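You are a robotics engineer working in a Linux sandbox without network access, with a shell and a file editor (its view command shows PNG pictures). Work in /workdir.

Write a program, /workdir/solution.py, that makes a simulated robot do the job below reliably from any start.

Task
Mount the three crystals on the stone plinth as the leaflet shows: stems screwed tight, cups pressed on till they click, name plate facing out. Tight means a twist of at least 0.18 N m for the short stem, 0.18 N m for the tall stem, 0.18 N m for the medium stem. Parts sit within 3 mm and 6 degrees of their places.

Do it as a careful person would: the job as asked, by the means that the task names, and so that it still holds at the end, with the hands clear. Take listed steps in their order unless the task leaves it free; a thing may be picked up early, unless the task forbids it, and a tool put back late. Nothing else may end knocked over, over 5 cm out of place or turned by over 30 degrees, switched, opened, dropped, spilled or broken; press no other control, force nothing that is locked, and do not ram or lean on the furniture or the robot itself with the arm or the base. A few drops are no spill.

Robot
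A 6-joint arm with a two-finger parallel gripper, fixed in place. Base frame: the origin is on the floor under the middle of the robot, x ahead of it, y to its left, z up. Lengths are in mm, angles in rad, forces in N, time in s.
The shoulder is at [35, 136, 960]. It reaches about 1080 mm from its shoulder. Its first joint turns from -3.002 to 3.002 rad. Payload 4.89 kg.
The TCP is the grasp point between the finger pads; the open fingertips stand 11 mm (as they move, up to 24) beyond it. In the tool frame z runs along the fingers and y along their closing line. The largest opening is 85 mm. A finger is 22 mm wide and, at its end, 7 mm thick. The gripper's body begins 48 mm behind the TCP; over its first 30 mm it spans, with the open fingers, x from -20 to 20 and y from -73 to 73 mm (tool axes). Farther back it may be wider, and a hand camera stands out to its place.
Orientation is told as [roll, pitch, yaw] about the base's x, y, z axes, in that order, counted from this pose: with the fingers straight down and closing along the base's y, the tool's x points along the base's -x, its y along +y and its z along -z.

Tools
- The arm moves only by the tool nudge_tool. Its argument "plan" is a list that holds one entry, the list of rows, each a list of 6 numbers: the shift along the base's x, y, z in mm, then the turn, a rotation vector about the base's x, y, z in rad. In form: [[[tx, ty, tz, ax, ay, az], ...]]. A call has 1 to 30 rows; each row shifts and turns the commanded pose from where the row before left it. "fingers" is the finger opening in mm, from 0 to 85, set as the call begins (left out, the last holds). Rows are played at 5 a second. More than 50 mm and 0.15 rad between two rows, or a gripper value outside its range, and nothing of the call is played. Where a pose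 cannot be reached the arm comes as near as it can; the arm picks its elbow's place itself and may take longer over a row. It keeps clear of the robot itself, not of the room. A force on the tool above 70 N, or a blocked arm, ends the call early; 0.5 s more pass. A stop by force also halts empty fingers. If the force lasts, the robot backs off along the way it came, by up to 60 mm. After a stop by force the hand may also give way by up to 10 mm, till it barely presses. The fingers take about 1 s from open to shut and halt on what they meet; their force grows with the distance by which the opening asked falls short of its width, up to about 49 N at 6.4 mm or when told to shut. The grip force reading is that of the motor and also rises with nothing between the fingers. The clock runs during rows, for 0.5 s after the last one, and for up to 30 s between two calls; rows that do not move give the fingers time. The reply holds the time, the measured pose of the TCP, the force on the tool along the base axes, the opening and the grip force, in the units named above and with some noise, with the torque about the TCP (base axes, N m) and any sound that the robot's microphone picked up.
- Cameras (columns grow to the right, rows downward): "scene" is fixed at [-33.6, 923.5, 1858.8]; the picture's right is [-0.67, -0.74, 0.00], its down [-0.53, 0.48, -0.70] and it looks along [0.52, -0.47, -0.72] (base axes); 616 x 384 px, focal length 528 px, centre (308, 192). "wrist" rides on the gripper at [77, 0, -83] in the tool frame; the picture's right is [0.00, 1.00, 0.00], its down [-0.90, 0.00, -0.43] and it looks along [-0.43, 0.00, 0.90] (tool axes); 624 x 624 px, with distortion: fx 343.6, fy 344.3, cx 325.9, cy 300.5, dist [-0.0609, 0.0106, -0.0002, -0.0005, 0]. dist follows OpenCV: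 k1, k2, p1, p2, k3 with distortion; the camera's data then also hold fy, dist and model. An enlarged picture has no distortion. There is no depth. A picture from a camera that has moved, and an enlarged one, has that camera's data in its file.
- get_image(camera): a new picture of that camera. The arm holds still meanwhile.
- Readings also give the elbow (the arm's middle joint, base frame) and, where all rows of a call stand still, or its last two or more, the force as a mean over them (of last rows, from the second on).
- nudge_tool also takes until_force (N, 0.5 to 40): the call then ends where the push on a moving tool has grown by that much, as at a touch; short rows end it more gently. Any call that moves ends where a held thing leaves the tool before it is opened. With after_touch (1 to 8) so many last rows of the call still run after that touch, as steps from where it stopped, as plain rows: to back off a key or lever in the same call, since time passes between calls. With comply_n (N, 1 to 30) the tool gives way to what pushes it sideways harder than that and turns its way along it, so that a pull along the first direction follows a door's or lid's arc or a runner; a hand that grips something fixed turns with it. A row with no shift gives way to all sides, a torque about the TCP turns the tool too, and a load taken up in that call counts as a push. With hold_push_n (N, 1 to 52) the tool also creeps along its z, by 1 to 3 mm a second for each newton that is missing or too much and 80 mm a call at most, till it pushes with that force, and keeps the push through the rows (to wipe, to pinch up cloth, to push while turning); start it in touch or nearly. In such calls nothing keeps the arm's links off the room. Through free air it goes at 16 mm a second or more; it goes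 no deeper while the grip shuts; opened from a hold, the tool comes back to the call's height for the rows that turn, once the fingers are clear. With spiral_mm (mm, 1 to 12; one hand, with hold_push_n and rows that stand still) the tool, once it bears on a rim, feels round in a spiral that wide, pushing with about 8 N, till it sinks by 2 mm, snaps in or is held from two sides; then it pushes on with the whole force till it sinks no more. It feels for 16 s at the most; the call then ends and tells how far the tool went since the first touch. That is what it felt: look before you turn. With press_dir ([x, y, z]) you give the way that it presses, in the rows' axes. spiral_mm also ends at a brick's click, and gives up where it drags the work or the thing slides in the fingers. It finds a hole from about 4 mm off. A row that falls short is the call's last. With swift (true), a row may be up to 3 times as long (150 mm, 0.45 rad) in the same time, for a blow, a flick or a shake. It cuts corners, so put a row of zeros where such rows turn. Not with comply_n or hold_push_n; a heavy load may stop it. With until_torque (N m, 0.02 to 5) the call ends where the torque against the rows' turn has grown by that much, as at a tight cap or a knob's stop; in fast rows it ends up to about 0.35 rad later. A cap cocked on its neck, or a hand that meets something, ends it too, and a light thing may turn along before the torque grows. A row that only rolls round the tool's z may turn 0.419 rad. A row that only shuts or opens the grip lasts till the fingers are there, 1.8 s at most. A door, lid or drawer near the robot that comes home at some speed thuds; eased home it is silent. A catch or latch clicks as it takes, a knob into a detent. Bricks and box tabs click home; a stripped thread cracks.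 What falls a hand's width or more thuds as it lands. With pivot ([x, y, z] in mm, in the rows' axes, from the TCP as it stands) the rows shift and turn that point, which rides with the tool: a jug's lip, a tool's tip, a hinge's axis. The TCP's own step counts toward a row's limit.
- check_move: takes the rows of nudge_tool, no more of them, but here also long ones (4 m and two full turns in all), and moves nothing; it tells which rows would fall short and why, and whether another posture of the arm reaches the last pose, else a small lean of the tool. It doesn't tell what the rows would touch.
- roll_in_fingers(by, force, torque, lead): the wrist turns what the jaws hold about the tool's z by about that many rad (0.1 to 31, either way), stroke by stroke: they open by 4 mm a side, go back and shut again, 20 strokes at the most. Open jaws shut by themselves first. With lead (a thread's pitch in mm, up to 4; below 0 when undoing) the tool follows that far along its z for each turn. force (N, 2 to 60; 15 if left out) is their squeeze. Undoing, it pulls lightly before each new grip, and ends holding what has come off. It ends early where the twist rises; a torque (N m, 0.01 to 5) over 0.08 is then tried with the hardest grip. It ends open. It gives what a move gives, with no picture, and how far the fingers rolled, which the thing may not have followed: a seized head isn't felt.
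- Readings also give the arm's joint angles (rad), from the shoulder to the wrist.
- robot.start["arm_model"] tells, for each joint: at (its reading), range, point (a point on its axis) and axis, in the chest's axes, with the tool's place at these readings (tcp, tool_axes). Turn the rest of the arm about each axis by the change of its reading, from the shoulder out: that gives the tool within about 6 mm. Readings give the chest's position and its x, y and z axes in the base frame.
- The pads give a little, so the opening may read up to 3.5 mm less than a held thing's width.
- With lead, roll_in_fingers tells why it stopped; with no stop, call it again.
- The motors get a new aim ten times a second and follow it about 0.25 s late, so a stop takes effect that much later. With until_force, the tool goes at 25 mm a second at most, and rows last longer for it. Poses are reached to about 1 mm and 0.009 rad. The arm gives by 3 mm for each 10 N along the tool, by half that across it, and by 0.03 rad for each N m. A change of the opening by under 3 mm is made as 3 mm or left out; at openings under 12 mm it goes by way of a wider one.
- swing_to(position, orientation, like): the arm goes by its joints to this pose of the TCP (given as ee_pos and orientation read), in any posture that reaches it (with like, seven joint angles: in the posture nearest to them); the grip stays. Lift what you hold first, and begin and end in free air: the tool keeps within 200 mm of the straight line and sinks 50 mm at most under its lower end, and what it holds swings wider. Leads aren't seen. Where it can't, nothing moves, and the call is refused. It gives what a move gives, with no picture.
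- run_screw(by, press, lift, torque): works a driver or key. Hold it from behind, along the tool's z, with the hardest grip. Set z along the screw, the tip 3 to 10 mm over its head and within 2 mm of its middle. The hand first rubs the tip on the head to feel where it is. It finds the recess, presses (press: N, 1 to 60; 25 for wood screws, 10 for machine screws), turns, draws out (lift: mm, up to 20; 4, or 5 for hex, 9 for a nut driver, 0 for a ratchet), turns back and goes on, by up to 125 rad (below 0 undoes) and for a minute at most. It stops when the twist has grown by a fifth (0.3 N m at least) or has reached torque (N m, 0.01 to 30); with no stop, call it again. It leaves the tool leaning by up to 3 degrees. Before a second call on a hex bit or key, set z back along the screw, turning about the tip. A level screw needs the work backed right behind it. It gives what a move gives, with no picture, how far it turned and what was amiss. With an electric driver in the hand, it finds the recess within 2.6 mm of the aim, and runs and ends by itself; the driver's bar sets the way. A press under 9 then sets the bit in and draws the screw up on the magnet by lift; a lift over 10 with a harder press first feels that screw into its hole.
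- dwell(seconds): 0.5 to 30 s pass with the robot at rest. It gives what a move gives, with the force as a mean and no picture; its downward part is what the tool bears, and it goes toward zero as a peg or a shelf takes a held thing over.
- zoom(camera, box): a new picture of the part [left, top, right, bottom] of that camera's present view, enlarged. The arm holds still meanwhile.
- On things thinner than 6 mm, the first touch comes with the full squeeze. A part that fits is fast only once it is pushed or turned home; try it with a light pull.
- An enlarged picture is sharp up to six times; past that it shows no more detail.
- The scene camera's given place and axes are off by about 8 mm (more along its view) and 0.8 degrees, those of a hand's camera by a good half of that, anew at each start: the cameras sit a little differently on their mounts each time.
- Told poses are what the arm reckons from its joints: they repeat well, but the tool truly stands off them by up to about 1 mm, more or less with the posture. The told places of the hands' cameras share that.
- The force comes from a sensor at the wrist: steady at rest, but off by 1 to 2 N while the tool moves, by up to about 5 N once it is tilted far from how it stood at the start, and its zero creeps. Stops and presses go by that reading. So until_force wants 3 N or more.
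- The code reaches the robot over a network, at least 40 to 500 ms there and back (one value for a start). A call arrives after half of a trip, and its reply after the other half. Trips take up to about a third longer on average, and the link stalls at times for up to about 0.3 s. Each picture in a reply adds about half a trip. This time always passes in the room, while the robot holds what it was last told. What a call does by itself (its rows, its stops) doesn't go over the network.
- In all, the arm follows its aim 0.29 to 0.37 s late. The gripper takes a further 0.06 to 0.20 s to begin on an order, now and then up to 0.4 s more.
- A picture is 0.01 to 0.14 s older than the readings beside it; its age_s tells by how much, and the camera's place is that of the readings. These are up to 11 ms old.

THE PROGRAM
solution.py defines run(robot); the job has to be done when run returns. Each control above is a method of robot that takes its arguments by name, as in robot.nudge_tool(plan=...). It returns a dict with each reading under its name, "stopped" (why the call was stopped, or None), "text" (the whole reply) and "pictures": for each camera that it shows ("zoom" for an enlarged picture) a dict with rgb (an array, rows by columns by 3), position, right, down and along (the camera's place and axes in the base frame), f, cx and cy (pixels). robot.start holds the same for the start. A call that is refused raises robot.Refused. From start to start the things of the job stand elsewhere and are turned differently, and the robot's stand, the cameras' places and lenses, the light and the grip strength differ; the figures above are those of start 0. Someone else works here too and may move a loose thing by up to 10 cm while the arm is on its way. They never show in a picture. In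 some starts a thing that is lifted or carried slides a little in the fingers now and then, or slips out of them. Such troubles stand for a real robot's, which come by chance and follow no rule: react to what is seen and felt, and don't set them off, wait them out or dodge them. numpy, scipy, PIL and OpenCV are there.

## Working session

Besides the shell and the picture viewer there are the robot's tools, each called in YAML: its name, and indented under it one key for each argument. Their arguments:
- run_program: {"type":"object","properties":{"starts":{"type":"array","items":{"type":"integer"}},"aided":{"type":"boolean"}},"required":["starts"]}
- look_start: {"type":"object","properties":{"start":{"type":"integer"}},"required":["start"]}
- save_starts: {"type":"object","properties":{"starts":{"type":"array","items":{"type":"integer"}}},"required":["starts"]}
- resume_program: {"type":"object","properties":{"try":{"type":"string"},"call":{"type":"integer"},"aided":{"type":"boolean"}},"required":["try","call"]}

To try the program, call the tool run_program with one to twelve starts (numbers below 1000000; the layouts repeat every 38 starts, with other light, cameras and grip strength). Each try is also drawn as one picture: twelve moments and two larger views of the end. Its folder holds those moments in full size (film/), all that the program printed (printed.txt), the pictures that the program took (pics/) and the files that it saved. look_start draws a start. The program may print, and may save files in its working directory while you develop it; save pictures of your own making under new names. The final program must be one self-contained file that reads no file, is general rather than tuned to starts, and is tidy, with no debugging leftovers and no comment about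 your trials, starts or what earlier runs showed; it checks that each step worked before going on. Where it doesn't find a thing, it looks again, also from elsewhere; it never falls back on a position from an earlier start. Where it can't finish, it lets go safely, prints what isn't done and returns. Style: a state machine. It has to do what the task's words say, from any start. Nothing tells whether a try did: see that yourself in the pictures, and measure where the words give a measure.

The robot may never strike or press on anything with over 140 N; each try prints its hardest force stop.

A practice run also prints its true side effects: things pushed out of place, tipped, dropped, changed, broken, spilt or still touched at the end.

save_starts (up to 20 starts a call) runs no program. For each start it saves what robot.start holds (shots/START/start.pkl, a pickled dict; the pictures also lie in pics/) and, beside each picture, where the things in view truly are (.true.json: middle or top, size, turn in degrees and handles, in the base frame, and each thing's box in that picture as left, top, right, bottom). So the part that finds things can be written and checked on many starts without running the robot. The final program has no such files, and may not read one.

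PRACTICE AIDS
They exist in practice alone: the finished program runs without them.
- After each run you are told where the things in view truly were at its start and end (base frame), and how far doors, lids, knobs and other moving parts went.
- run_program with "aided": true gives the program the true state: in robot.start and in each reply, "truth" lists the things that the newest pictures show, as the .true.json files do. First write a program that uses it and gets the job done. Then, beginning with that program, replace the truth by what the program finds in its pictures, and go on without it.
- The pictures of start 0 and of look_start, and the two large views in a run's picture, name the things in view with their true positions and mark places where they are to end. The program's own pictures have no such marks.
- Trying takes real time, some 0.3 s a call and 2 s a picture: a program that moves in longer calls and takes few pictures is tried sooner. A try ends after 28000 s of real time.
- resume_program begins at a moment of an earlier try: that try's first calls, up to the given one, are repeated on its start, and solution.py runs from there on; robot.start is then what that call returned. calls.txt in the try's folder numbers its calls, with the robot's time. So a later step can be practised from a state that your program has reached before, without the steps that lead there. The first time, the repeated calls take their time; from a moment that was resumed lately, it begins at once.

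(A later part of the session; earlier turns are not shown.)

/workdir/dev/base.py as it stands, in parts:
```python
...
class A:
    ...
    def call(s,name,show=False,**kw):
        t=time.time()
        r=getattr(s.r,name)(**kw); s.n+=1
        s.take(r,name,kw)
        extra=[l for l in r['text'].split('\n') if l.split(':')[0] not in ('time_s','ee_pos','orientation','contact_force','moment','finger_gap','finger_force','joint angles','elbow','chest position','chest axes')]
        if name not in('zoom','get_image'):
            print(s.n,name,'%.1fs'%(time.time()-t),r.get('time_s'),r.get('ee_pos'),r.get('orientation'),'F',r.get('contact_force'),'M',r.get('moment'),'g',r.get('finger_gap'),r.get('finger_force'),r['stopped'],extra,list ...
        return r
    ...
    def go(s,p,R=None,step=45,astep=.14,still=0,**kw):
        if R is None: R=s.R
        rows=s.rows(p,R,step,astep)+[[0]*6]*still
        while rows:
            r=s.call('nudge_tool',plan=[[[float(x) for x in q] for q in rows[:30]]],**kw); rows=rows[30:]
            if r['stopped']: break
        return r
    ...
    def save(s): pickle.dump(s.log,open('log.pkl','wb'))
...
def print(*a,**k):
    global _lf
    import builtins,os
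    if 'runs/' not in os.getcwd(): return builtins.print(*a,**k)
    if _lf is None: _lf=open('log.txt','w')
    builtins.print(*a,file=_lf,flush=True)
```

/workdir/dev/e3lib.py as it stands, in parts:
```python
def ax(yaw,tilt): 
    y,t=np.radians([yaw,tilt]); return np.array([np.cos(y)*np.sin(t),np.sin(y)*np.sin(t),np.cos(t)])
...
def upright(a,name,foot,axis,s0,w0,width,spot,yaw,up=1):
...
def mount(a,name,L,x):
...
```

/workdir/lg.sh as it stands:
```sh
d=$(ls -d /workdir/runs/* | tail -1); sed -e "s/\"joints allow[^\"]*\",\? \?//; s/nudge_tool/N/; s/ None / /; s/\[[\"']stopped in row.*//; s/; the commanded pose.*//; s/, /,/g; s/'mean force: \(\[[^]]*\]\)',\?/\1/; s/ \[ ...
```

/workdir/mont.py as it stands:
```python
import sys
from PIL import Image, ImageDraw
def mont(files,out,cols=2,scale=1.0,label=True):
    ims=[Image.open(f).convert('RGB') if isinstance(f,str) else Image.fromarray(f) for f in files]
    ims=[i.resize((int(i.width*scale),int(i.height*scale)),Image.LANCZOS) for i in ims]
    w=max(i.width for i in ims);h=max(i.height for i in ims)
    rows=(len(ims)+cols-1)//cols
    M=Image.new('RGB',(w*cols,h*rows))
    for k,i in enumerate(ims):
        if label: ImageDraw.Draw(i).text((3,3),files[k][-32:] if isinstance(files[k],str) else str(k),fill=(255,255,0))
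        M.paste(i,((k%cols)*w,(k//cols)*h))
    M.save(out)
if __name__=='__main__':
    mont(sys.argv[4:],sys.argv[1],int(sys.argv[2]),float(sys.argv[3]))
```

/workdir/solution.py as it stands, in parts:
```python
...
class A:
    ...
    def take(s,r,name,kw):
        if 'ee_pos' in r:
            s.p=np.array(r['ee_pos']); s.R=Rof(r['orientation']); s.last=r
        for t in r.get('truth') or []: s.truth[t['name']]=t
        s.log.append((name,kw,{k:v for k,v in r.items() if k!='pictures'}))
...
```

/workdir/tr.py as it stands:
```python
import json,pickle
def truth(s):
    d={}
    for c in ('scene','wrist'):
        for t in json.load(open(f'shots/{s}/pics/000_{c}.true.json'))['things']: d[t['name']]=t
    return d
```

```bash
cd /workdir; sh lg.sh; d=$(ls -d runs/* | tail -1);  python3 mont.py /tmp/m.png 6 0.5 $d/pics/*zoom.png
```

```text
1 N 0.5s 25.9 [795.3,269.0,959.9] [0.0,0.002,-1.443] F [0.1,-0.3,-0.9] M [0.04,0.01,-0.02] g 56.9 0.1
2 N 1.8s 29.4 [635.4,641.7,940.2] [-0.009,-0.822,0.255] F [1.1,0.7,-0.4] M [-0.01,0.02,-0.09] g 44.9 0.1
3 N 1.3s 31.4 [650.1,644.8,786.5] [0.005,-0.82,0.241] F [1.0,0.9,-0.3] M [-0.03,0.06,-0.11] g 44.9 0.0 [[1.28,1.04,-0.4]]
4 N 0.6s 32.5 [650.0,645.9,785.6] [0.005,-0.82,0.243] F [1.0,0.6,-0.1] M [0.0,0.08,-0.09] g 44.9 0.0
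6 N 1.3s 35.0 [670.5,650.0,766.3] [-0.005,-0.824,0.25] F [0.7,0.6,-0.4] M [0.0,0.01,-0.1] g 44.9 0.1 [[0.91,0.66,-0.31]]
7 N 1.4s 36.5 [670.9,650.3,766.5] [-0.004,-0.826,0.241] F [1.9,2.1,2.2] M [0.0,-0.01,-0.12] g 25.0 49.1 [[1.54,1.58,1.04]]
8 N 1.1s 37.9 [670.9,650.3,766.5] [-0.004,-0.826,0.241] F [2.0,2.1,2.2] M [0.0,-0.01,-0.12] g 25.0 48.7 [[2.07,2.12,2.21]]
    TRUE medium stem [698.0,657.0,753.0] 160.0 92 [737.0,770.0]
10 N 1.7s 39.8 [670.7,650.3,850.8] [-0.005,-0.824,0.243] F [0.9,0.4,-1.1] M [0.03,-0.05,-0.1] g 0.0 38.9 stopped in row 7: the held thing left the tool
11 N 0.9s 41.2 [670.7,650.3,850.7] [-0.005,-0.824,0.243] F [1.1,0.4,-0.9] M [0.03,-0.02,-0.09] g 0.0 40.0 [[1.0,0.45,-1.07]]
    TRUE medium stem [684.0,640.0,754.0] -76.0 92 [732.0,775.0]
13 N 2.9s 45.5 [677.2,384.8,906.5] [-0.011,0.782,-1.749] F [0.7,1.6,0.5] M [-0.09,0.06,0.04] g 0.0 39.6
14 N 1.3s 47.2 [677.2,385.7,814.7] [-0.009,0.782,-1.747] F [0.6,0.9,0.4] M [0.0,0.03,0.02] g 0.0 39.5 [[0.99,1.0,0.46]]
15 N 0.9s 48.4 [677.2,385.8,815.0] [-0.016,0.775,-1.759] F [0.5,1.1,0.5] M [-0.04,0.02,0.02] g 0.0 39.9
    TRUE medium stem [684.0,640.0,754.0] -76.0 92 [732.0,775.0]
17 N 1.6s 51.1 [677.2,385.5,802.3] [-0.002,0.777,-1.743] F [0.8,0.8,0.7] M [-0.05,0.04,0.06] g 0.0 39.1
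    TRUE medium stem [684.0,640.0,754.0] -76.0 92 [732.0,775.0]
18 N 1.0s 52.8 [677.1,385.5,802.3] [-0.002,0.777,-1.743] F [0.5,1.0,0.9] M [-0.07,0.02,0.03] g 44.9 0.0 [[0.8,0.86,0.83]]
19 N 1.0s 54.0 [669.4,343.8,844.2] [-0.002,0.777,-1.743] F [0.9,1.2,-0.2] M [0.01,0.05,0.04] g 44.9 0.1
    TRUE medium stem [684.0,640.0,754.0] -76.0 92 [732.0,775.0]
20 N 0.7s 55.1 [669.8,343.9,924.6] [-0.002,0.775,-1.744] F [0.7,0.9,-0.2] M [0.04,0.01,0.0] g 44.9 0.0
21 N 2.1s 58.6 [684.1,640.8,882.5] [-0.002,0.005,0.005] F [-0.2,-0.5,-0.9] M [0.08,-0.04,0.0] g 44.9 0.1
22 N 0.9s 60.0 [683.8,640.5,842.4] [0.005,0.0,-0.004] F [-0.2,-0.4,0.1] M [0.06,-0.06,0.02] g 44.9 0.0 [[0.4,-0.23,-0.36]]
23 N 0.6s 61.1 [683.8,640.5,842.5] [0.005,0.0,-0.004] F [-0.1,-0.5,0.1] M [0.08,-0.03,0.02] g 44.9 0.0
24 N 1.4s 63.8 [683.9,640.2,812.8] [-0.004,-0.002,0.002] F [0.0,-0.2,0.2] M [0.04,0.01,-0.01] g 44.9 0.0 [[0.01,-0.1,-0.01]]
25 N 1.1s 65.3 [684.0,640.2,812.4] [-0.004,-0.002,0.002] F [0.1,-0.1,-0.1] M [0.01,0.04,-0.01] g 0.0 39.8 [[0.03,-0.18,0.04]]
26 N 0.9s 66.7 [684.0,640.1,812.3] [-0.004,-0.002,0.002] F [0.1,-0.1,0.1] M [0.02,0.03,-0.01] g 0.0 39.2 [[0.09,-0.18,0.02]]
28 N 1.6s 68.9 [683.8,641.3,942.5] [-0.004,-0.002,0.003] F [-0.5,-0.2,-0.8] M [0.02,-0.06,-0.02] g 0.0 38.6
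29 N 2.2s 72.0 [805.6,188.5,941.6] [0.002,0.0,-0.005] F [0.1,0.2,-0.8] M [-0.04,0.02,-0.01] g 0.0 39.8
30 N 1.0s 73.5 [806.1,190.0,864.4] [-0.002,0.003,0.005] F [-0.3,-0.2,0.4] M [0.02,-0.05,0.0] g 0.0 40.0 [[0.05,-0.39,-0.28]]
31 N 0.7s 74.7 [805.6,188.9,864.7] [-0.001,0.004,-0.003] F [0.0,-0.2,0.5] M [0.04,-0.01,0.0] g 0.0 38.8
    TRUE medium stem [684.0,640.0,754.0] -76.0 92 [732.0,775.0]
33 N 2.5s 78.8 [805.4,189.2,848.7] [-0.001,0.004,-0.003] F [-0.2,-0.2,0.0] M [0.02,-0.02,0.02] g 0.0 39.7
    TRUE medium stem [684.0,640.0,754.0] -76.0 92 [732.0,775.0]
34 N 21.5s 98.3 [807.3,192.3,812.7] [-0.003,0.002,0.004] F [-5.0,-1.5,8.6] M [-0.08,0.05,-0.01] g 0.0 39.6 [[-3.09,-1.2,6.89]'the tool went since the first touch: [1.8,3.1,0.0]']
    TRUE medium stem [684.0,640.0,754.0] -76.0 92 [732.0,775.0]
35 roll_in_fingers 3.1s 100.7 [806.6,192.2,812.8] [-0.002,0.0,0.005] F [-0.2,-0.4,0.1] M [0.04,-0.05,0.0] g 0.0 38.9 the jaws are shut,and hold nothing [[0.04,-0.24,1.71]'fingers rolled: 0.0','strokes: 0','stopped: the jaws are shut,and hold nothing']
    TRUE medium stem [684.0,640.0,754.0] -76.0 92 [732.0,775.0]
    TRUE stone plinth [781.0,266.0,764.0] -83.0 0 [740.0,789.0]
36 N 1.2s 102.4 [806.6,192.2,812.4] [-0.002,0.0,0.005] F [-0.2,-0.3,-0.2] M [0.04,-0.05,0.0] g 49.9 0.1 [[-0.22,-0.29,-0.1]]
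37 N 0.6s 103.6 [806.4,192.1,892.8] [-0.001,-0.002,0.005] F [0.3,-0.2,-0.8] M [0.06,0.03,-0.03] g 49.9 0.1
```

View /tmp/m.png

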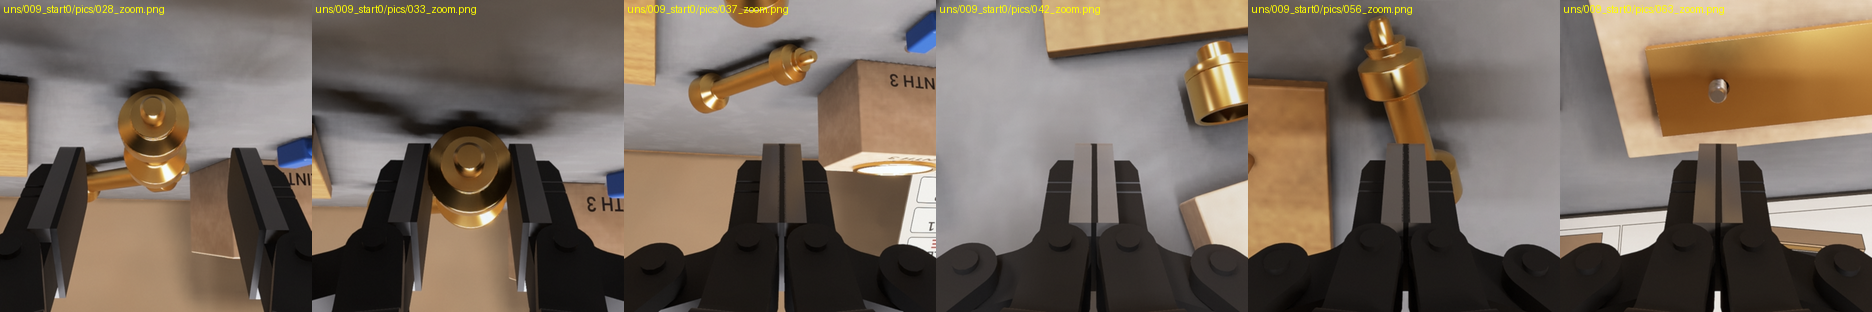

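```bash
cd /workdir; cat > dev/e6.py <<'EOF'
def run(robot):
    a=A(robot)
    A1=ax(194,92)
    upright(a,'medium stem',np.array([684,640.5,753.2])-39.5*A1,A1,79-29.3,-2.5,25,[680,400,739.5],80,-1)
    mount(a,'medium stem',79,80)
    a.save()
EOF
sed -i "s/^        s.take(r,name,kw)/        s.take(r,name,kw)\n        if 'left the tool' in (r['stopped'] or ''): raise SystemError('slipped')/" dev/base.py
cat dev/base.py dev/e3lib.py dev/e6.py > solution.py; sed -n 26,30p runs/009_start0/calls.txt
```

```text
26 38.0 s zoom
27 39.8 s nudge_tool
28 41.2 s nudge_tool
29 41.3 s zoom
30 45.5 s nudge_tool
```

resume_program:
  try: "runs/009_start0"
  call: 28
  aided: true

```text
start 0: the program ran to its end; ended at 118 s after 37 calls; force stops 0; side effects: none; picture: runs/010_start0/film.png
truly, at the start (base frame, mm): stone plinth middle [781.0, 266.0, 764.0], turned -83.0 degrees; step plate middle [639.0, 263.0, 761.0], turned -68.0 degrees; name plate middle [812.0, 29.0, 765.0], turned -89.0 degrees; rose quartz ball middle [650.0, -35.0, 774.0], turned 91.0 degrees; amethyst point middle [842.0, -109.0, 778.0], turned 43.0 degrees; selenite tower middle [881.0, -93.0, 759.0], turned 24.0 degrees; short stem middle [577.0, 424.0, 753.0], turned -108.0 degrees; claw cup middle [599.0, 521.0, 757.0], turned 3.0 degrees; tall stem middle [827.0, 667.0, 753.0], turned 146.0 degrees; deep cup middle [744.0, 437.0, 756.0], turned 179.0 degrees; medium stem middle [698.0, 657.0, 753.0], turned -166.0 degrees; wide cup middle [833.0, 535.0, 760.0], turned -66.0 degrees; plate rest middle [639.0, 263.0, 749.0], turned -68.0 degrees; crystal board middle [737.0, 28.0, 749.0], turned -89.0 degrees
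truly, at the end (base frame, mm): stone plinth middle [781.0, 266.0, 764.0], turned -83.0 degrees; step plate middle [795.0, 269.0, 776.0], turned -83.0 degrees; name plate middle [812.0, 29.0, 765.0], turned -89.0 degrees; rose quartz ball middle [650.0, -35.0, 774.0], turned 91.0 degrees; amethyst point middle [842.0, -109.0, 778.0], turned 43.0 degrees; selenite tower middle [881.0, -93.0, 759.0], turned 24.0 degrees; short stem middle [577.0, 424.0, 753.0], turned -108.0 degrees; claw cup middle [599.0, 521.0, 757.0], turned 3.0 degrees; tall stem middle [827.0, 667.0, 753.0], turned 146.0 degrees; deep cup middle [744.0, 437.0, 756.0], turned 179.0 degrees; medium stem middle [687.0, 435.0, 754.0], turned 170.0 degrees; wide cup middle [833.0, 535.0, 760.0], turned -66.0 degrees; crystal stand leaflet middle [1003.0, 139.0, 873.0], turned -84.0 degrees; crystal board middle [737.0, 28.0, 749.0], turned -89.0 degrees; plate rest middle [639.0, 263.0, 749.0], turned -68.0 degrees; peg board middle [772.0, 534.0, 749.0], turned -92.0 degrees
```

```bash
cd /workdir; sh lg.sh | tail -n +6; d=$(ls -d runs/* | tail -1);  python3 mont.py /tmp/m.png 6 0.5 $d/pics/*zoom.png
```

```text
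7 N 1.2s 51.4 [656.8,634.4,766.4] [-0.004,-0.818,0.251] F [1.0,0.7,1.1] M [0.06,-0.01,-0.07] g 22.6 48.9 [[0.88,0.66,0.57]]
8 N 1.4s 52.7 [656.8,634.4,766.4] [-0.004,-0.817,0.25] F [1.2,0.6,1.4] M [0.05,0.03,-0.1] g 22.6 49.1 [[1.21,0.86,1.54]]
    TRUE medium stem [664.0,638.0,753.0] -71.0 92 [732.0,775.0]
10 N 2.1s 55.0 [657.5,634.3,866.3] [-0.005,-0.818,0.249] F [0.7,1.2,-2.5] M [-0.06,0.0,-0.19] g 14.0 48.8
11 N 1.3s 56.4 [657.5,634.3,866.3] [-0.005,-0.818,0.249] F [1.2,0.9,-2.8] M [-0.04,0.0,-0.15] g 14.0 48.3 [[1.04,0.84,-2.76]]
    TRUE medium stem [663.0,636.0,850.0] -85.0 95 [826.0,873.0]
13 N 3.9s 60.6 [678.2,386.2,907.6] [-0.002,0.784,-1.74] F [1.0,1.2,-2.0] M [-0.03,0.08,0.05] g 14.0 48.8
14 N 1.7s 62.4 [677.2,385.6,813.8] [0.005,0.787,-1.746] F [0.8,1.1,-1.3] M [-0.09,0.07,0.04] g 14.0 49.1 [[0.82,1.09,-1.31]]
15 N 1.3s 63.6 [678.8,385.5,814.6] [0.012,0.794,-1.732] F [0.5,1.1,-1.4] M [-0.09,0.04,-0.01] g 14.0 48.4
    TRUE medium stem [682.0,403.0,809.0] -134.0 3 [769.0,850.0]
17 N 2.3s 66.3 [678.2,385.9,802.0] [0.006,0.785,-1.737] F [0.7,1.0,-1.8] M [-0.03,0.05,0.04] g 14.0 49.0
    TRUE medium stem [681.0,403.0,797.0] -134.0 4 [756.0,838.0]
18 N 1.2s 67.8 [678.1,385.9,802.0] [0.006,0.785,-1.737] F [0.8,0.8,0.4] M [0.0,0.07,0.04] g 44.9 0.0 [[0.72,0.86,-0.07]]
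19 N 0.8s 69.0 [670.0,344.0,844.4] [0.006,0.785,-1.737] F [0.8,1.2,-0.1] M [0.01,0.05,0.02] g 44.9 0.1
    TRUE medium stem [687.0,435.0,754.0] 170.0 91 [734.0,775.0]
20 N 0.7s 70.1 [670.4,344.2,923.7] [0.005,0.784,-1.737] F [0.9,0.9,-0.2] M [0.05,0.03,0.04] g 44.9 0.1
21 N 1.8s 73.7 [687.1,435.2,883.4] [-0.006,0.004,-0.005] F [0.1,-0.6,0.2] M [0.1,0.0,0.02] g 44.9 0.0
22 N 0.9s 75.0 [686.8,435.1,842.4] [0.002,-0.002,0.004] F [-0.1,-0.6,0.1] M [0.1,-0.02,0.01] g 44.9 0.1 [[0.15,-0.28,-0.16]]
23 N 0.6s 76.2 [687.6,435.8,842.4] [0.002,-0.002,-0.006] F [0.2,-0.4,0.1] M [0.06,0.0,0.0] g 44.9 0.0
24 N 1.3s 78.5 [686.3,434.6,812.7] [0.002,-0.004,0.004] F [0.0,-0.3,0.3] M [0.04,0.02,0.02] g 44.9 0.0 [[0.0,-0.35,0.12]]
25 N 1.0s 80.3 [686.8,434.8,813.0] [-0.004,0.002,0.004] F [0.1,-0.3,0.3] M [0.03,0.02,0.01] g 0.0 37.0 [[-0.15,-0.37,0.15]]
26 N 1.1s 81.6 [686.8,434.8,813.1] [-0.004,0.002,0.004] F [-0.1,-0.4,0.2] M [0.04,-0.01,0.01] g 0.0 37.5 [[-0.19,-0.37,0.09]]
28 N 1.6s 84.1 [686.4,435.9,942.1] [0.002,-0.003,0.003] F [-0.2,-0.1,-0.5] M [0.03,-0.04,-0.02] g 0.0 37.0
29 N 1.5s 86.2 [805.5,189.2,941.9] [0.005,0.0,-0.004] F [-0.4,0.2,0.0] M [-0.03,-0.08,0.01] g 0.0 37.5
30 N 1.2s 87.8 [805.5,189.8,863.8] [-0.003,0.004,-0.004] F [0.2,-0.3,0.2] M [0.05,0.03,0.0] g 0.0 37.2 [[0.48,-0.42,-0.29]]
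31 N 0.8s 88.9 [805.4,189.5,865.0] [0.004,-0.003,0.005] F [0.3,-0.4,-0.2] M [0.08,0.05,-0.01] g 0.0 36.9
    TRUE medium stem [687.0,435.0,754.0] 170.0 91 [734.0,775.0]
33 N 2.4s 93.0 [805.6,189.5,848.5] [-0.002,0.001,0.0] F [-0.1,-0.3,-0.3] M [0.05,-0.04,0.0] g 0.0 37.5
    TRUE medium stem [687.0,435.0,754.0] 170.0 91 [734.0,775.0]
34 N 21.5s 112.6 [807.0,190.7,812.8] [0.002,0.0,0.0] F [-2.4,2.8,7.6] M [0.06,0.05,-0.02] g 0.0 37.1 [[-2.21,1.52,6.84]'the tool went since the first touch: [1.8,1.4,0.0]']
    TRUE medium stem [687.0,435.0,754.0] 170.0 91 [734.0,775.0]
35 roll_in_fingers 2.8s 114.8 [807.0,190.7,812.8] [-0.002,0.002,0.0] F [-0.1,-0.5,-0.5] M [0.06,-0.03,-0.01] g 0.0 37.0 the jaws are shut,and hold nothing [[-0.52,-0.04,1.25]'fingers rolled: 0.0','strokes: 0','stopped: the jaws are shut,and hold nothing']
    TRUE medium stem [687.0,435.0,754.0] 170.0 91 [734.0,775.0]
    TRUE stone plinth [781.0,266.0,764.0] -83.0 0 [740.0,789.0]
36 N 1.2s 116.6 [806.3,190.2,812.6] [-0.002,0.0,0.0] F [0.0,0.0,-0.7] M [0.02,0.0,0.0] g 49.9 0.2 [[0.04,-0.27,-0.53]]
37 N 0.7s 117.7 [806.5,190.4,892.5] [-0.002,0.0,0.0] F [0.2,-0.2,-1.0] M [0.04,0.01,-0.01] g 49.9 0.0
```

View /tmp/m.png

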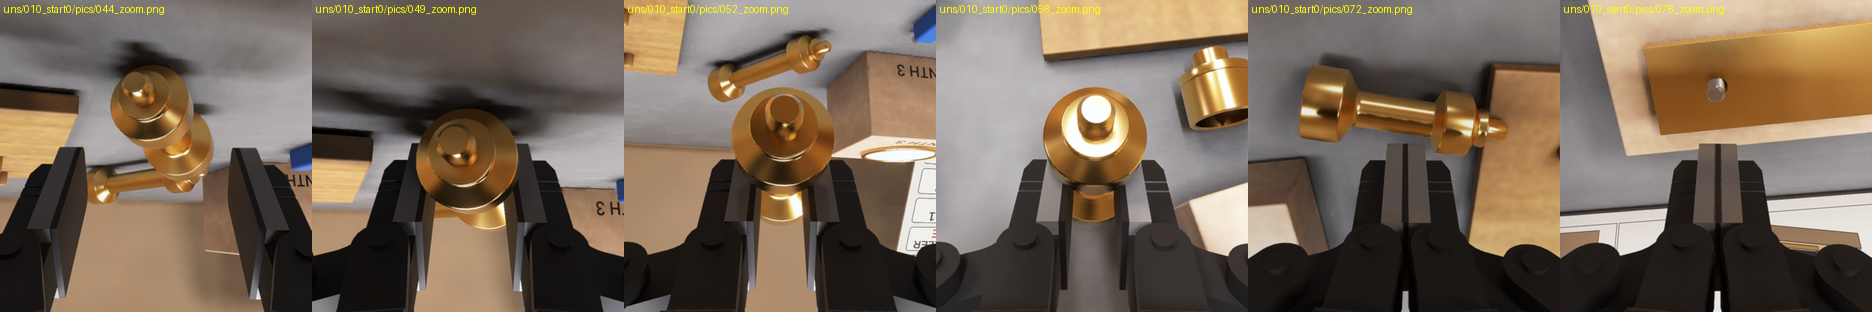

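```bash
cd /workdir; python3 - <<'EOF'
from tr import *
import numpy as np
o=[]
for s in range(40):
    st=pickle.load(open(f'shots/{s}/start.pkl','rb')); c=st['pictures']['scene']
    p=c['position']+c['along']*(740-c['position'][2])/c['along'][2]
    q=np.array(truth(s)['stone plinth']['centre'])
    o.append('%d:%d,%d'%(s,*(p-q)[:2]))
print(' '.join(o))
EOF
mkdir -p src; cat > src/a_geometry.py <<'EOF'
"""Mounts three crystals on a stone plinth, as the leaflet shows.

The hand camera is calibrated on the plinth, and every thing is found by fitting its
known outline to several pictures. Grips and paths are planned against a model of what
was seen. A state machine (class Job) takes the steps of the leaflet in their order.
Lengths are in mm, angles in rad, forces in N.
"""
import itertools

import cv2
import numpy as np
from scipy import ndimage
from scipy.optimize import least_squares
from scipy.spatial import cKDTree
from scipy.spatial.transform import Rotation

X, Y, Z = np.eye(3)
FINGERS_DOWN = np.diag([-1.0, 1.0, -1.0])


class Trouble(Exception):
    """A step did not work; it may be tried again."""


class Slipped(Trouble):
    """The held thing has left the fingers."""


# ---------------------------------------------------------------- geometry

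def unit(v):
    return v / (np.linalg.norm(v, axis=-1, keepdims=True) + 1e-12)


def turn(vector):
    """Rotation matrix of a rotation vector."""
    return cv2.Rodrigues(np.asarray(vector, float))[0]


def turn_vector(matrix):
    return Rotation.from_matrix(matrix).as_rotvec()


def angle_between(a, b):
    return float(np.arccos(np.clip(unit(a) @ unit(b), -1, 1)))


def wrapped(angle, period=2 * np.pi):
    return (angle + period / 2) % period - period / 2


def heading(yaw):
    return np.array([np.cos(yaw), np.sin(yaw), 0.0])


def yaw_of(v):
    return float(np.arctan2(v[1], v[0]))


def turn_onto(a, b):
    """The shortest rotation that takes direction a to direction b."""
    return turn(unit(np.cross(a, b)) * angle_between(a, b))


class Pose:
    """A place p and axes R (as columns). pose @ other chains two poses."""

    def __init__(self, p=(0, 0, 0), R=np.eye(3)):
        self.p = np.array(p, float)
        self.R = np.array(R, float)

    def __matmul__(self, other):
        return Pose(self.at(other.p), self.R @ other.R)

    def inverse(self):
        return Pose(-self.p @ self.R, self.R.T)

    def at(self, local):
        return np.asarray(local) @ self.R.T + self.p

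    def local(self, points):
        return (np.asarray(points) - self.p) @ self.R

    def shifted(self, by):
        return Pose(self.p + by, self.R)

    def turned(self, matrix, about):
        return Pose(about + matrix @ (self.p - about), matrix @ self.R)

    @property
    def axis(self):
        return self.R[:, 2]


def level_pose(p, yaw):
    return Pose(p, turn(yaw * Z))


class Kinematics:
    """Closed-form joint angles for the elbow-up posture, with lengths from the arm model."""

    def __init__(self, start):
        model = start["arm_model"]
        used = [0, 1, 3, 4, 5, 6]
        point = np.array(model["point"])[used]
        axis = np.array(model["axis"])[used]
        self.limits = np.array(model["range"])[used]
        self.base = point[0] + start["chest position"]
        self.upper = np.linalg.norm(np.cross(point[2] - point[1], axis[1]))
        self.fore = np.linalg.norm(np.cross(point[3] - point[2], axis[1]))
        self.aside = (point[4] - point[0]) @ axis[1]
        self.wrist = abs((point[5] - point[4]) @ axis[4])
        self.hand = (np.array(model["tcp"]) - point[4]) @ axis[5]

    def joints(self, tool):
        """The six joint angles, or None out of reach."""
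        w = tool.p - self.hand * tool.axis - self.base
        radius = np.hypot(w[0], w[1])
        if radius < 1.5 * self.aside:
            return None
        swing = yaw_of(w) - np.arcsin(self.aside / radius)
        m = turn(-swing * Z) @ tool.R @ FINGERS_DOWN
        pitch = np.arctan2(m[0, 2], m[2, 2])
        out = w @ heading(swing) - self.wrist * np.cos(pitch)
        up = w[2] + self.wrist * np.sin(pitch)
        bend = (out ** 2 + up ** 2 - self.upper ** 2 - self.fore ** 2) / (2 * self.upper * self.fore)
        if abs(bend) > 1:
            return None
        elbow = np.arccos(bend)
        lift = np.arctan2(out, up) - np.arctan2(self.fore * np.sin(elbow), self.upper + self.fore * bend)
        return np.array([swing, lift, elbow, lift + elbow - pitch,
                         np.pi / 2 + np.arcsin(np.clip(m[1, 2], -1, 1)), -np.arctan2(m[1, 0], m[1, 1])])

    def easy_joints(self, tool, spare=1.0):
        """The joint angles if they keep away from limits and singular postures, else None."""
        q = self.joints(tool)
        if q is None or abs(q[4] - np.pi / 2) > 1.4 - 0.15 * spare:
            return None
        margin = spare * np.array([0.1, 0.1, 0.3, 0.15, 0.1, 0.1])
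        return q if np.all((q > self.limits[:, 0] + margin) & (q < self.limits[:, 1] - margin)) else None

    @staticmethod
    def axes(q):
        """The tool's axes at these joint angles."""
        return (turn(q[0] * Z) @ turn((q[1] + q[2] - q[3]) * Y) @ turn((np.pi / 2 - q[4]) * X)
                @ turn(-q[5] * Z) @ FINGERS_DOWN)

    def link_balls(self, q):
        """Balls (x, y, z, radius) that cover the forearm and the wrist."""
        frame = level_pose(self.base, q[0])
        elbow = self.upper * np.array([np.sin(q[1]), 0, np.cos(q[1])])
        wrist = elbow + self.fore * np.array([np.sin(q[1] + q[2]), 0, np.cos(q[1] + q[2])])
        onward = turn((q[1] + q[2] - q[3]) * Y)[:, 0]
        centres = [wrist + t * (elbow - wrist) for t in np.linspace(0, 1, 8)]
        centres += [wrist + y * Y for y in (-20, 45, 90, self.aside)]
        centres += [wrist + self.aside * Y + t * onward for t in (-25, 50)]
        return np.column_stack([frame.at(centres), np.full(len(centres), 48.0)])


EOF
cat > dev/c1.py <<'EOF'
def run(robot):
    a=A(robot); K=Kinematics(robot.start)
    c=robot.start['pictures']['scene']; aim=c['position']+c['along']*(740-c['position'][2])/c['along'][2]
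    az=yaw_of(np.array(a.truth['stone plinth']['centre']))
    a.go([a.p[0],a.p[1],1130])
    for side in (0,.5,-.5):
        R=turn(az*Z)@turn(side*X)@turn(-.1*Y)@FINGERS_DOWN
        t=Pose(heading(az)*520+1330*Z-R@[77,0,-82],R)
        r=a.go(t.p,t.R,still=1); print(K.joints(t).round(3),r['joint angles'])
        a.call('zoom',camera='wrist',box=[0,0,624,624])
    a.save()
EOF
cat src/a_geometry.py dev/base.py dev/c1.py > solution.py
```

```text
0:-11,-70 1:-65,122 2:-109,-14 3:-130,-37 4:-135,31 5:-33,-45 6:-90,60 7:-133,6 8:-58,46 9:-187,59 10:-154,102 11:-124,-19 12:-94,18 13:-30,91 14:-122,16 15:7,30 16:46,-41 17:-95,-33 18:-127,46 19:-138,46 20:-115,-40 21:-59,75 22:-72,28 23:-147,25 24:-40,-49 25:-71,-51 26:-10,79 27:-22,-66 28:-72,-46 29:-46,47 30:-138,0 31:-85,-68 32:-106,-38 33:-117,8 34:105,52 35:-116,-19 36:-162,-45 37:-81,64 38:-59,44 39:42,105
```

run_program:
  starts: [12,13]
  aided: true

```text
start 12: the program ran to its end; ended at 10 s after 7 calls; force stops 0; side effects: none; picture: runs/011_start12/film.png
truly, at the start (base frame, mm): stone plinth middle [669.0, 168.0, 764.0], turned -94.0 degrees; step plate middle [556.0, 166.0, 761.0], turned -87.0 degrees; name plate middle [715.0, -75.0, 765.0], turned -90.0 degrees; rose quartz ball middle [649.0, -197.0, 764.0], turned -66.0 degrees; amethyst point middle [488.0, 114.0, 778.0], turned 95.0 degrees; selenite tower middle [671.0, 16.0, 778.0], turned -82.0 degrees; short stem middle [802.0, 414.0, 753.0], turned 106.0 degrees; claw cup middle [787.0, 87.0, 757.0], turned 157.0 degrees; tall stem middle [558.0, 299.0, 754.0], turned 115.0 degrees; deep cup middle [507.0, 562.0, 756.0], turned -102.0 degrees; medium stem middle [480.0, 440.0, 753.0], turned 137.0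 degrees; wide cup middle [691.0, 354.0, 750.0], turned 38.0 degrees
truly, at the end (base frame, mm): stone plinth middle [669.0, 168.0, 764.0], turned -94.0 degrees; step plate middle [556.0, 166.0, 761.0], turned -87.0 degrees; name plate middle [715.0, -75.0, 765.0], turned -90.0 degrees; rose quartz ball middle [649.0, -197.0, 764.0], turned -66.0 degrees; amethyst point middle [488.0, 114.0, 778.0], turned 95.0 degrees; selenite tower middle [671.0, 16.0, 778.0], turned -82.0 degrees; short stem middle [802.0, 414.0, 753.0], turned 106.0 degrees; claw cup middle [787.0, 87.0, 757.0], turned 157.0 degrees; tall stem middle [558.0, 299.0, 754.0], turned 115.0 degrees; deep cup middle [507.0, 562.0, 756.0], turned -102.0 degrees; medium stem middle [480.0, 440.0, 753.0], turned 137.0 degrees; wide cup middle [691.0, 354.0, 750.0], turned 38.0 degrees

start 13: the program ran to its end; ended at 8 s after 7 calls; force stops 0; side effects: none; picture: runs/011_start13/film.png
truly, at the start (base frame, mm): stone plinth middle [418.0, -723.0, 764.0], turned 70.0 degrees; step plate middle [286.0, -630.0, 761.0], turned -132.0 degrees; name plate middle [204.0, -932.0, 765.0], turned -135.0 degrees; rose quartz ball middle [245.0, -527.0, 764.0], turned 164.0 degrees; amethyst point middle [327.0, -888.0, 778.0], turned 154.0 degrees; selenite tower middle [97.0, -725.0, 774.0], turned -106.0 degrees; short stem middle [640.0, -605.0, 753.0], turned -104.0 degrees; claw cup middle [543.0, -580.0, 767.0], turned -120.0 degrees; tall stem middle [615.0, -563.0, 759.0], turned -67.0 degrees; deep cup middle [436.0, -391.0, 756.0], turned -20.0 degrees; medium stem middle [362.0, -485.0, 753.0], turned 107.0 degrees; wide cup middle [704.0, -498.0, 750.0],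 turned 67.0 degrees; peg board middle [551.0, -514.0, 749.0], turned -130.0 degrees; plate rest middle [286.0, -630.0, 749.0], turned -132.0 degrees; blue lead middle [669.0, -258.0, 743.0]
truly, at the end (base frame, mm): stone plinth middle [418.0, -723.0, 764.0], turned 70.0 degrees; step plate middle [286.0, -630.0, 761.0], turned -132.0 degrees; name plate middle [204.0, -932.0, 765.0], turned -135.0 degrees; rose quartz ball middle [245.0, -527.0, 764.0], turned 164.0 degrees; amethyst point middle [327.0, -888.0, 778.0], turned 154.0 degrees; selenite tower middle [97.0, -725.0, 774.0], turned -106.0 degrees; short stem middle [640.0, -605.0, 753.0], turned -104.0 degrees; claw cup middle [543.0, -580.0, 767.0], turned -120.0 degrees; tall stem middle [615.0, -563.0, 759.0], turned -67.0 degrees; medium stem middle [362.0, -485.0, 753.0], turned 107.0 degrees; wide cup middle [704.0, -498.0, 750.0], turned 67.0 degrees
```

```bash
cd /workdir; sh lg.sh | cut -c1-150; cat runs/012*/pics/*zoom.json | head -c 300; python3 mont.py /tmp/m.png 3 0.8 runs/01[12]*/pics/*zoom.png
```

```text
1 N 0.8s 1.4 [311.9,-305.5,1129.7] [-0.002,0.002,0.0] F [-0.2,0.1,-0.4] M [-0.02,-0.03,-0.01] g 85.1 0.1
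2 N 1.3s 3.9 [302.7,-524.4,1256.5] [0.005,-0.103,-1.046] F [-0.2,0.3,-0.3] M [-0.05,-0.02,0.0] g 85.1 0.1
[-1.385  0.142  1.153  1.39   1.538 -0.337] [-1.388,0.141,0.0,1.152,1.389,1.532,-0.342]
4 N 0.8s 5.6 [333.2,-505.7,1264.9] [0.496,-0.087,-1.091] F [-0.7,-0.7,0.4] M [0.09,-0.09,0.02] g 85.1 0.1
[-1.52   0.18   1.099  1.132  1.081 -0.485] [-1.518,0.18,0.0,1.098,1.133,1.087,-0.487]
6 N 1.2s 8.1 [273.0,-541.5,1264.9] [-0.494,-0.089,-1.0] F [1.3,0.2,-0.6] M [-0.05,0.21,-0.04] g 85.1 0.1
[-1.241  0.123  1.259  1.597  2.036 -0.271] [-1.243,0.124,0.0,1.257,1.595,2.028,-0.271]cat: 'runs/012*/pics/*zoom.json': No such file or directory
```

View /tmp/m.png

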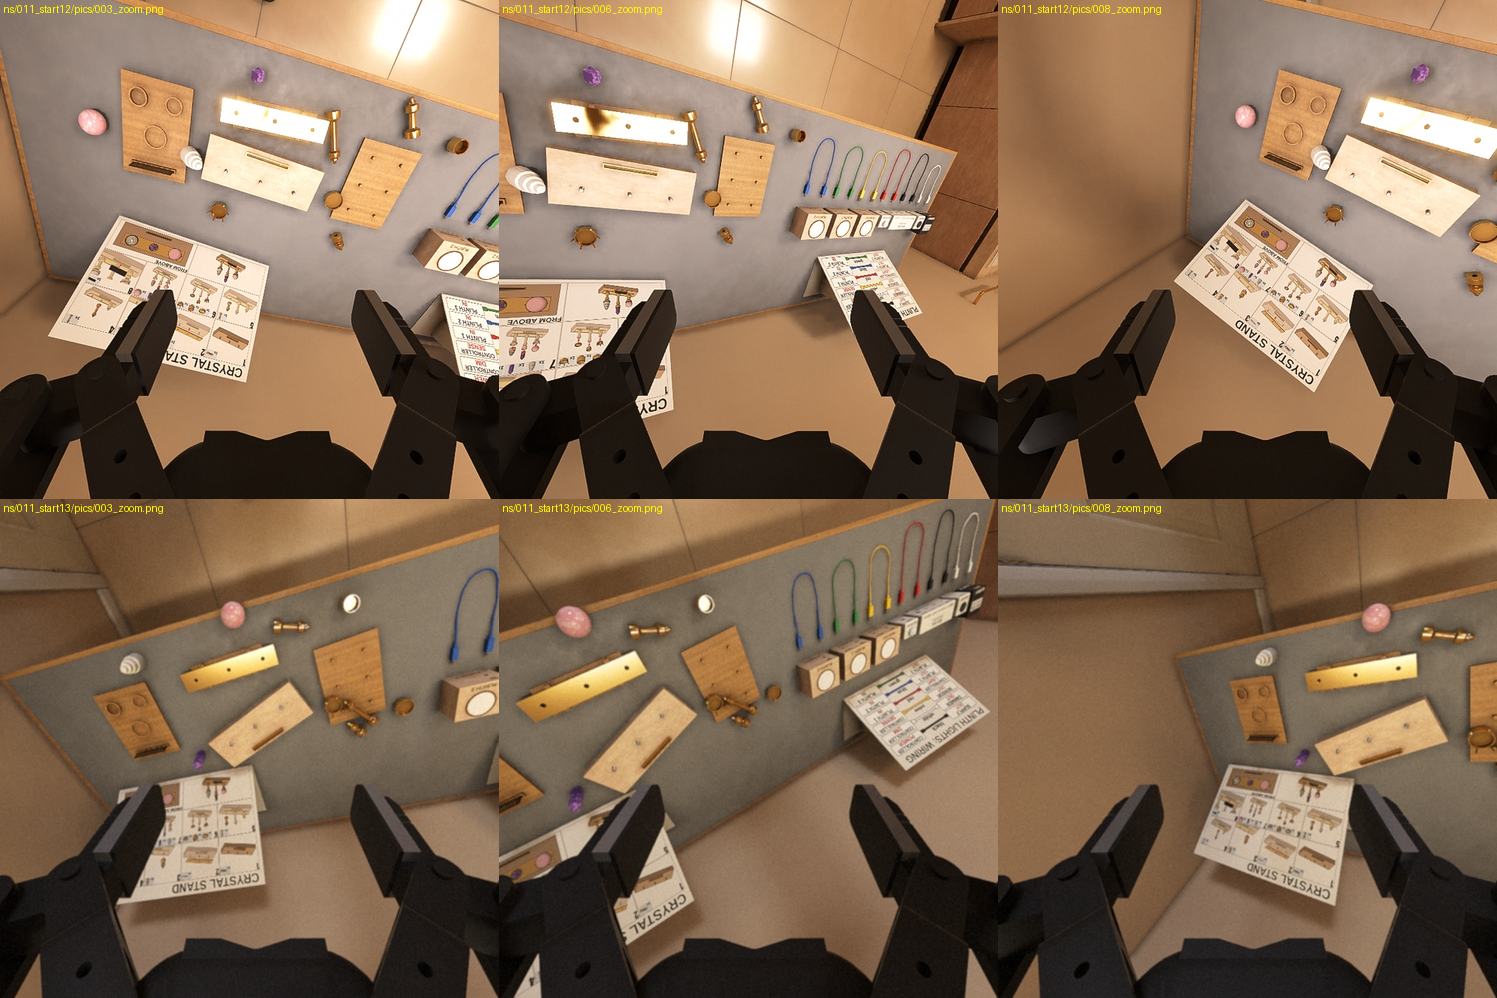

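```bash
cd /workdir; python3 - <<'EOF'
s=open('src/a_geometry.py').read()
old=s[s.index("    @staticmethod\n    def axes(q):"):s.index("    def link_balls")]
new='''    @staticmethod
    def wrist_angles(q):
        """The hand's pitch, side lean and spin relative to the arm's plane."""
        return np.array([q[1] + q[2] - q[3], np.pi / 2 - q[4], -q[5]])

    def posed(self, point, wrist, local=(0, 0, 0)):
        """The tool pose with these wrist angles that puts a point of the tool frame at point."""
        R = turn(wrist[0] * Y) @ turn(wrist[1] * X) @ turn(wrist[2] * Z) @ FINGERS_DOWN
        aside = self.aside + R[1] @ (self.hand * Z + local)
        away = point - self.base
        R = turn((yaw_of(away) - np.arcsin(np.clip(aside / np.hypot(*away[:2]), -1, 1))) * Z) @ R
        return Pose(point - R @ local, R)

'''
s=s.replace(old,new).replace("from scipy.optimize import least_squares\nfrom scipy.spatial import cKDTree\n","")
open('src/a_geometry.py','w').write(s)
EOF
cat > src/b_shapes.py <<'EOF'
# ---------------------------------------------------------------- shapes
# An outline is an array of rows (point, tangent, weight) in the thing's own frame.
# A solid is a row (centre, half sizes, 1 for an upright cylinder or 0 for a box).

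def line(a, b, step, weight=1.0):
    a, b = np.array(a, float), np.array(b, float)
    length = np.linalg.norm(b - a)
    n = max(1, round(length / step))
    t = (np.arange(n)[:, None] + 0.5) / n
    return np.column_stack([a + t * (b - a), np.tile([*unit(b - a), weight * length / (n * step)], (n, 1))])


def loop(corners, step):
    return np.vstack([line(a, b, step) for a, b in zip(corners, corners[1:] + corners[:1])])


def rectangle(hx, hy, z, step, y=0.0):
    return loop([(-hx, y - hy, z), (hx, y - hy, z), (hx, y + hy, z), (-hx, y + hy, z)], step)


def circle(centre, radius, step):
    n = max(8, round(2 * np.pi * radius / step))
    a = (np.arange(n) + 0.5) * 2 * np.pi / n
    out = np.column_stack([np.cos(a), np.sin(a), np.zeros(n)])
    return np.column_stack([np.add(centre, radius * out), np.cross(Z, out), np.ones(n)])


def box(hx, hy, z0, z1, x=0.0, y=0.0):
    return [x, y, (z0 + z1) / 2, hx, hy, (z1 - z0) / 2, 0]


def cylinder(radius, z0, z1, x=0.0, y=0.0):
    return [x, y, (z0 + z1) / 2, radius, radius, (z1 - z0) / 2, 1]


class Flat:
    """A thing that stands level and shows the same edges from anywhere above."""

    def __init__(self, edges, solids, colour, patch):
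        self.edges = np.vstack(edges)
        self.solids = np.array(solids, float)
        self.colour = colour
        self.patch = np.array(patch, float)

    def outline(self, eye):
        return self.edges


class Turned:
    """A solid of revolution about z, given by its profile (radius, height) from the foot up."""

    STEP = 1.6
    symmetry = None

    def __init__(self, profile, solids, colour):
        self.profile = np.array(profile, float)
        self.solids = np.array(solids, float)
        self.colour = colour
        self.radius, self.height = self.profile.max(0)
        section = np.zeros((int(4 * self.height) + 9, int(8 * self.radius) + 17), np.uint8)
        self._middle = section.shape[1] // 2
        both = np.vstack([self.profile, self.profile[::-1] * [-1, 1]])
        cv2.fillPoly(section, [np.rint(4 * both + [self._middle, 4]).astype(np.int32)], 1)
        self._section = cv2.erode(section, np.ones((5, 5), np.uint8))
        cloud = np.random.default_rng(0).uniform([-self.radius, -self.radius, 0],
                                                 [self.radius, self.radius, self.height], (900, 3))
        self.patch = cloud[self._inside(cloud)][:120]
        self._cache = {}

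    def _inside(self, points):
        rows, columns = self._section.shape
        r = np.rint(4 * np.hypot(points[..., 0], points[..., 1])).astype(int) + self._middle
        z = np.rint(4 * points[..., 2]).astype(int) + 4
        return self._section[np.clip(z, 0, rows - 1), np.minimum(r, columns - 1)] > 0

    def unhidden(self, edges, eye):
        ray = unit(eye - edges[:, :3])[:, None] * np.arange(1.0, 70.0, 0.8)[:, None]
        return edges[~self._inside(edges[:, None, :3] + ray).any(1)]

    def _outline_from(self, eye):
        """Silhouettes and creases for an eye in the x-z plane."""
        normals = unit(np.diff(self.profile, axis=0))[:, ::-1] * [1, -1]
        pieces = []
        for k, (nr, nz) in enumerate(normals):
            (r0, z0), (r1, z1) = self.profile[k:k + 2]
            c = (nr * r0 - nz * (eye[2] - z0)) / (nr * eye[0] + 1e-9)
            if abs(c) < 1:
                for s in np.sqrt(1 - c * c) * np.array([-1, 1]):
                    pieces.append(line((r0 * c, r0 * s, z0), (r1 * c, r1 * s, z1), self.STEP))
            if k > 0:
                ring = circle((0, 0, z0), r0, self.STEP)
                sight = np.column_stack([eye[0] * ring[:, 0] / r0 - r0, np.full(len(ring), eye[2] - z0)])
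                faces = (sight @ normals[k - 1:k + 1].T > 0).sum(1)
                crease = 0.35 if normals[k - 1] @ normals[k] < 0.8 else 0.0
                ring[:, 6] = np.array([0.0, 1.0, crease])[faces]
                pieces.append(ring[ring[:, 6] > 0])
        return self.unhidden(np.vstack(pieces), eye)

    def outline(self, eye):
        middle = self.height / 2 * Z
        key = round(angle_between(eye - middle, Z) / 0.04), round(2 * np.log2(np.linalg.norm(eye - middle)))
        if key not in self._cache:
            self._cache[key] = self._outline_from(middle + 2 ** (key[1] / 2) * turn(0.04 * key[0] * Y)[:, 2])
        edges, spin = self._cache[key], turn(-yaw_of(eye) * Z)
        return np.column_stack([edges[:, :3] @ spin, edges[:, 3:6] @ spin, edges[:, 6]])


class Ball(Turned):
    def __init__(self, radius, colour):
        a = np.linspace(0, np.pi, 13)
        super().__init__(radius * np.column_stack([np.sin(a), 1 - np.cos(a)]),
                         [cylinder(radius, 0.3 * radius, 1.7 * radius), cylinder(0.7 * radius, 0, 2 * radius)], colour)

    def outline(self, eye):
        sight = eye - self.radius * Z
        near = self.radius ** 2 / np.linalg.norm(sight)
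        ring = circle((0, 0, near), np.sqrt(self.radius ** 2 - near ** 2), self.STEP)
        R = turn_onto(Z, sight)
        return np.column_stack([ring[:, :3] @ R.T + self.radius * Z, ring[:, 3:6] @ R.T, ring[:, 6]])


class Clawed(Turned):
    """A cup with six prongs, one of them toward its x."""

    symmetry = np.pi / 3

    def outline(self, eye):
        prongs = []
        for out in map(heading, np.arange(6) * self.symmetry):
            a, b = 20.5 * out + 23.5 * Z, 26.3 * out + 33.5 * Z
            side = 1.3 * unit(np.cross(b - a, eye - a))
            prongs += [line(a + side, b + side, 2.3, 1.3), line(a - side, b - side, 2.3, 1.3)]
        return np.vstack([super().outline(eye), self.unhidden(np.vstack(prongs), eye)])


class Pointed(Turned):
    """A six-sided prism with a point, one corner toward its x."""

    symmetry = np.pi / 3

    def __init__(self, radius, shoulder, height, colour):
        super().__init__([(0, 0), (0.9 * radius, 0), (0.9 * radius, shoulder), (0, height)],
                         [cylinder(0.95 * radius, 0, shoulder + 5), cylinder(0.6 * radius, shoulder, height)], colour)
        low = [radius * heading(k * self.symmetry) for k in range(6)]
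        high = [p + shoulder * Z for p in low]
        wall = [heading((k - 0.5) * self.symmetry) for k in range(6)]
        roof = [np.cross(high[k] - high[k - 1], height * Z - high[k]) for k in range(6)]
        edges, faces = [], []
        for k in range(6):
            for a, b, pair in ((low[k - 1], low[k], (-Z, wall[k])), (high[k - 1], high[k], (wall[k], roof[k])),
                               (low[k - 1], high[k - 1], (wall[k - 1], wall[k])),
                               (high[k - 1], height * Z, (roof[k - 1], roof[k]))):
                edges.append(line(a, b, self.STEP))
                faces += [pair] * len(edges[-1])
        self._edges, self._faces = np.vstack(edges), np.array(faces)

    def outline(self, eye):
        edges = self._edges.copy()
        faces = (np.einsum("nij,nj->ni", self._faces, eye - edges[:, :3]) > 0).sum(1)
        edges[:, 6] *= np.array([0.0, 1.0, 0.3])[faces]
        return edges[faces > 0]


def stem(length):
    top = length - 9
    return Turned([(0, 0), (14.5, 0), (14.5, 14), (7, 19), (7, top - 21.5), (12.5, top - 18), (12.5, top - 7),
                   (7.2, top - 4), (8, top), (4, top), (4, length - 1.5), (2.8, length), (0, length)],
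                  [cylinder(14.5, 0, 15), cylinder(11, 15, 18), cylinder(7.5, 0, top),
                   cylinder(12.5, top - 19.5, top - 5.5), cylinder(4, top, length)], "brass")


def cup(radius, height, kind=Turned, more=()):
    return kind([(0, 0), (8, 0), (8, 9.5), (radius, 9.5), (radius, height), (radius - 2, height),
                 (radius - 2, CUP_FLOOR), (0, CUP_FLOOR)],
                [cylinder(8, 0, 10), cylinder(radius, 9.5, height), *more], "brass")


def sheet(hx, hy, z):
    return [(x, y, z) for x in np.linspace(-hx, hx, 8) for y in np.linspace(-hy, hy, 5)]


BENCH_HEIGHT = 740.0  # the usual height of a bench; the calibration measures the true one
PLINTH_TOP, STUD_TOP, STUD_Y, STUD_PITCH = 34.0, 49.0, 14.8, 80.0
SLOT_Y, SLOT_TOP = -35.2, 42.0
PLATE_THICKNESS, BOARD_TOP, REST_TOP, CUP_FLOOR, PIN_LENGTH = 5.0, 10.0, 19.0, 14.0, 9.0
STUDS = (-STUD_PITCH, 0.0, STUD_PITCH)

SHAPES = {
    "plinth": Flat([rectangle(130, 50, PLINTH_TOP, 4), rectangle(49.5, 5, SLOT_TOP, 4, SLOT_Y)]
                   + [circle((x, STUD_Y, STUD_TOP), 3.3, 2) for x in STUDS],
                   [box(130, 50, 0, PLINTH_TOP), box(49.5, 5, 0, SLOT_TOP, y=SLOT_Y)]
                   + [cylinder(4, 0, STUD_TOP, x, STUD_Y) for x in STUDS], "stone", sheet(120, 42, PLINTH_TOP)),
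    "leaflet": Flat([loop([(-210, -96, 3), (210, -96, 3), (210, 95, 265), (-210, 95, 265)], 10)],
                    [box(210, 96 - 6 * k, 0, 16.6 * (k + 1), y=6 * k) for k in range(16)], "white",
                    [(x, 95 * t, 134 + 131 * t) for x, t, _ in sheet(195, 0.9, 0)]),
    "peg board": Flat([rectangle(70, 100, BOARD_TOP, 5)],
                      [box(70, 100, 0, BOARD_TOP)], "wood", sheet(62, 92, BOARD_TOP)),
    "crystal board": Flat([rectangle(70, 100, BOARD_TOP, 5)],
                          [box(70, 100, 0, BOARD_TOP)], "wood", sheet(62, 92, BOARD_TOP)),
    "plate rest": Flat([rectangle(85, 30, 9, 5)], [box(85, 30, 0, 9)], "wood", sheet(80, 25, 9)),
    "step plate": Flat([rectangle(110, 22, PLATE_THICKNESS, 4)]
                       + [circle((x, 0, PLATE_THICKNESS), 4.8, 2) for x in STUDS],
                       [box(110, 22, 0, PLATE_THICKNESS)], "brass", sheet(104, 17, PLATE_THICKNESS)),
    "name plate": Flat([rectangle(45, 1.5, 30, 2)], [box(45, 1.5, 0, 30)], "black",
                       [(x, 0, 19 + z) for x, z, _ in sheet(42, 8, 0)]),
    "short stem": stem(54),
    "tall stem": stem(109),
    "medium stem": stem(79),
    "claw cup": cup(20, 22, Clawed, [cylinder(27.5, 22, 34)]),
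    "deep cup": cup(16, 32),
    "wide cup": cup(22, 21),
    "rose quartz ball": Ball(24, "pink"),
    "amethyst point": Pointed(13, 58, 76, "violet"),
    "selenite tower": Turned([(0, 0), (18, 0), (19, 1), (18.8, 30.5), (15.5, 32.5), (15, 47), (11.5, 49), (11, 59),
                              (7, 61), (6, 68.3), (0, 68.3)],
                             [cylinder(19, 0, 32), cylinder(15.5, 0, 48), cylinder(11.5, 0, 60), cylinder(7, 0, 68)],
                             "white"),
}


# ---------------------------------------------------------------- the hand

CAMERA = Pose((77, 0, -82.1), np.array([[0, 1, 0], [-0.9028, 0, -0.43], [-0.43, 0, 0.9028]]).T)


def fingertip(gap):
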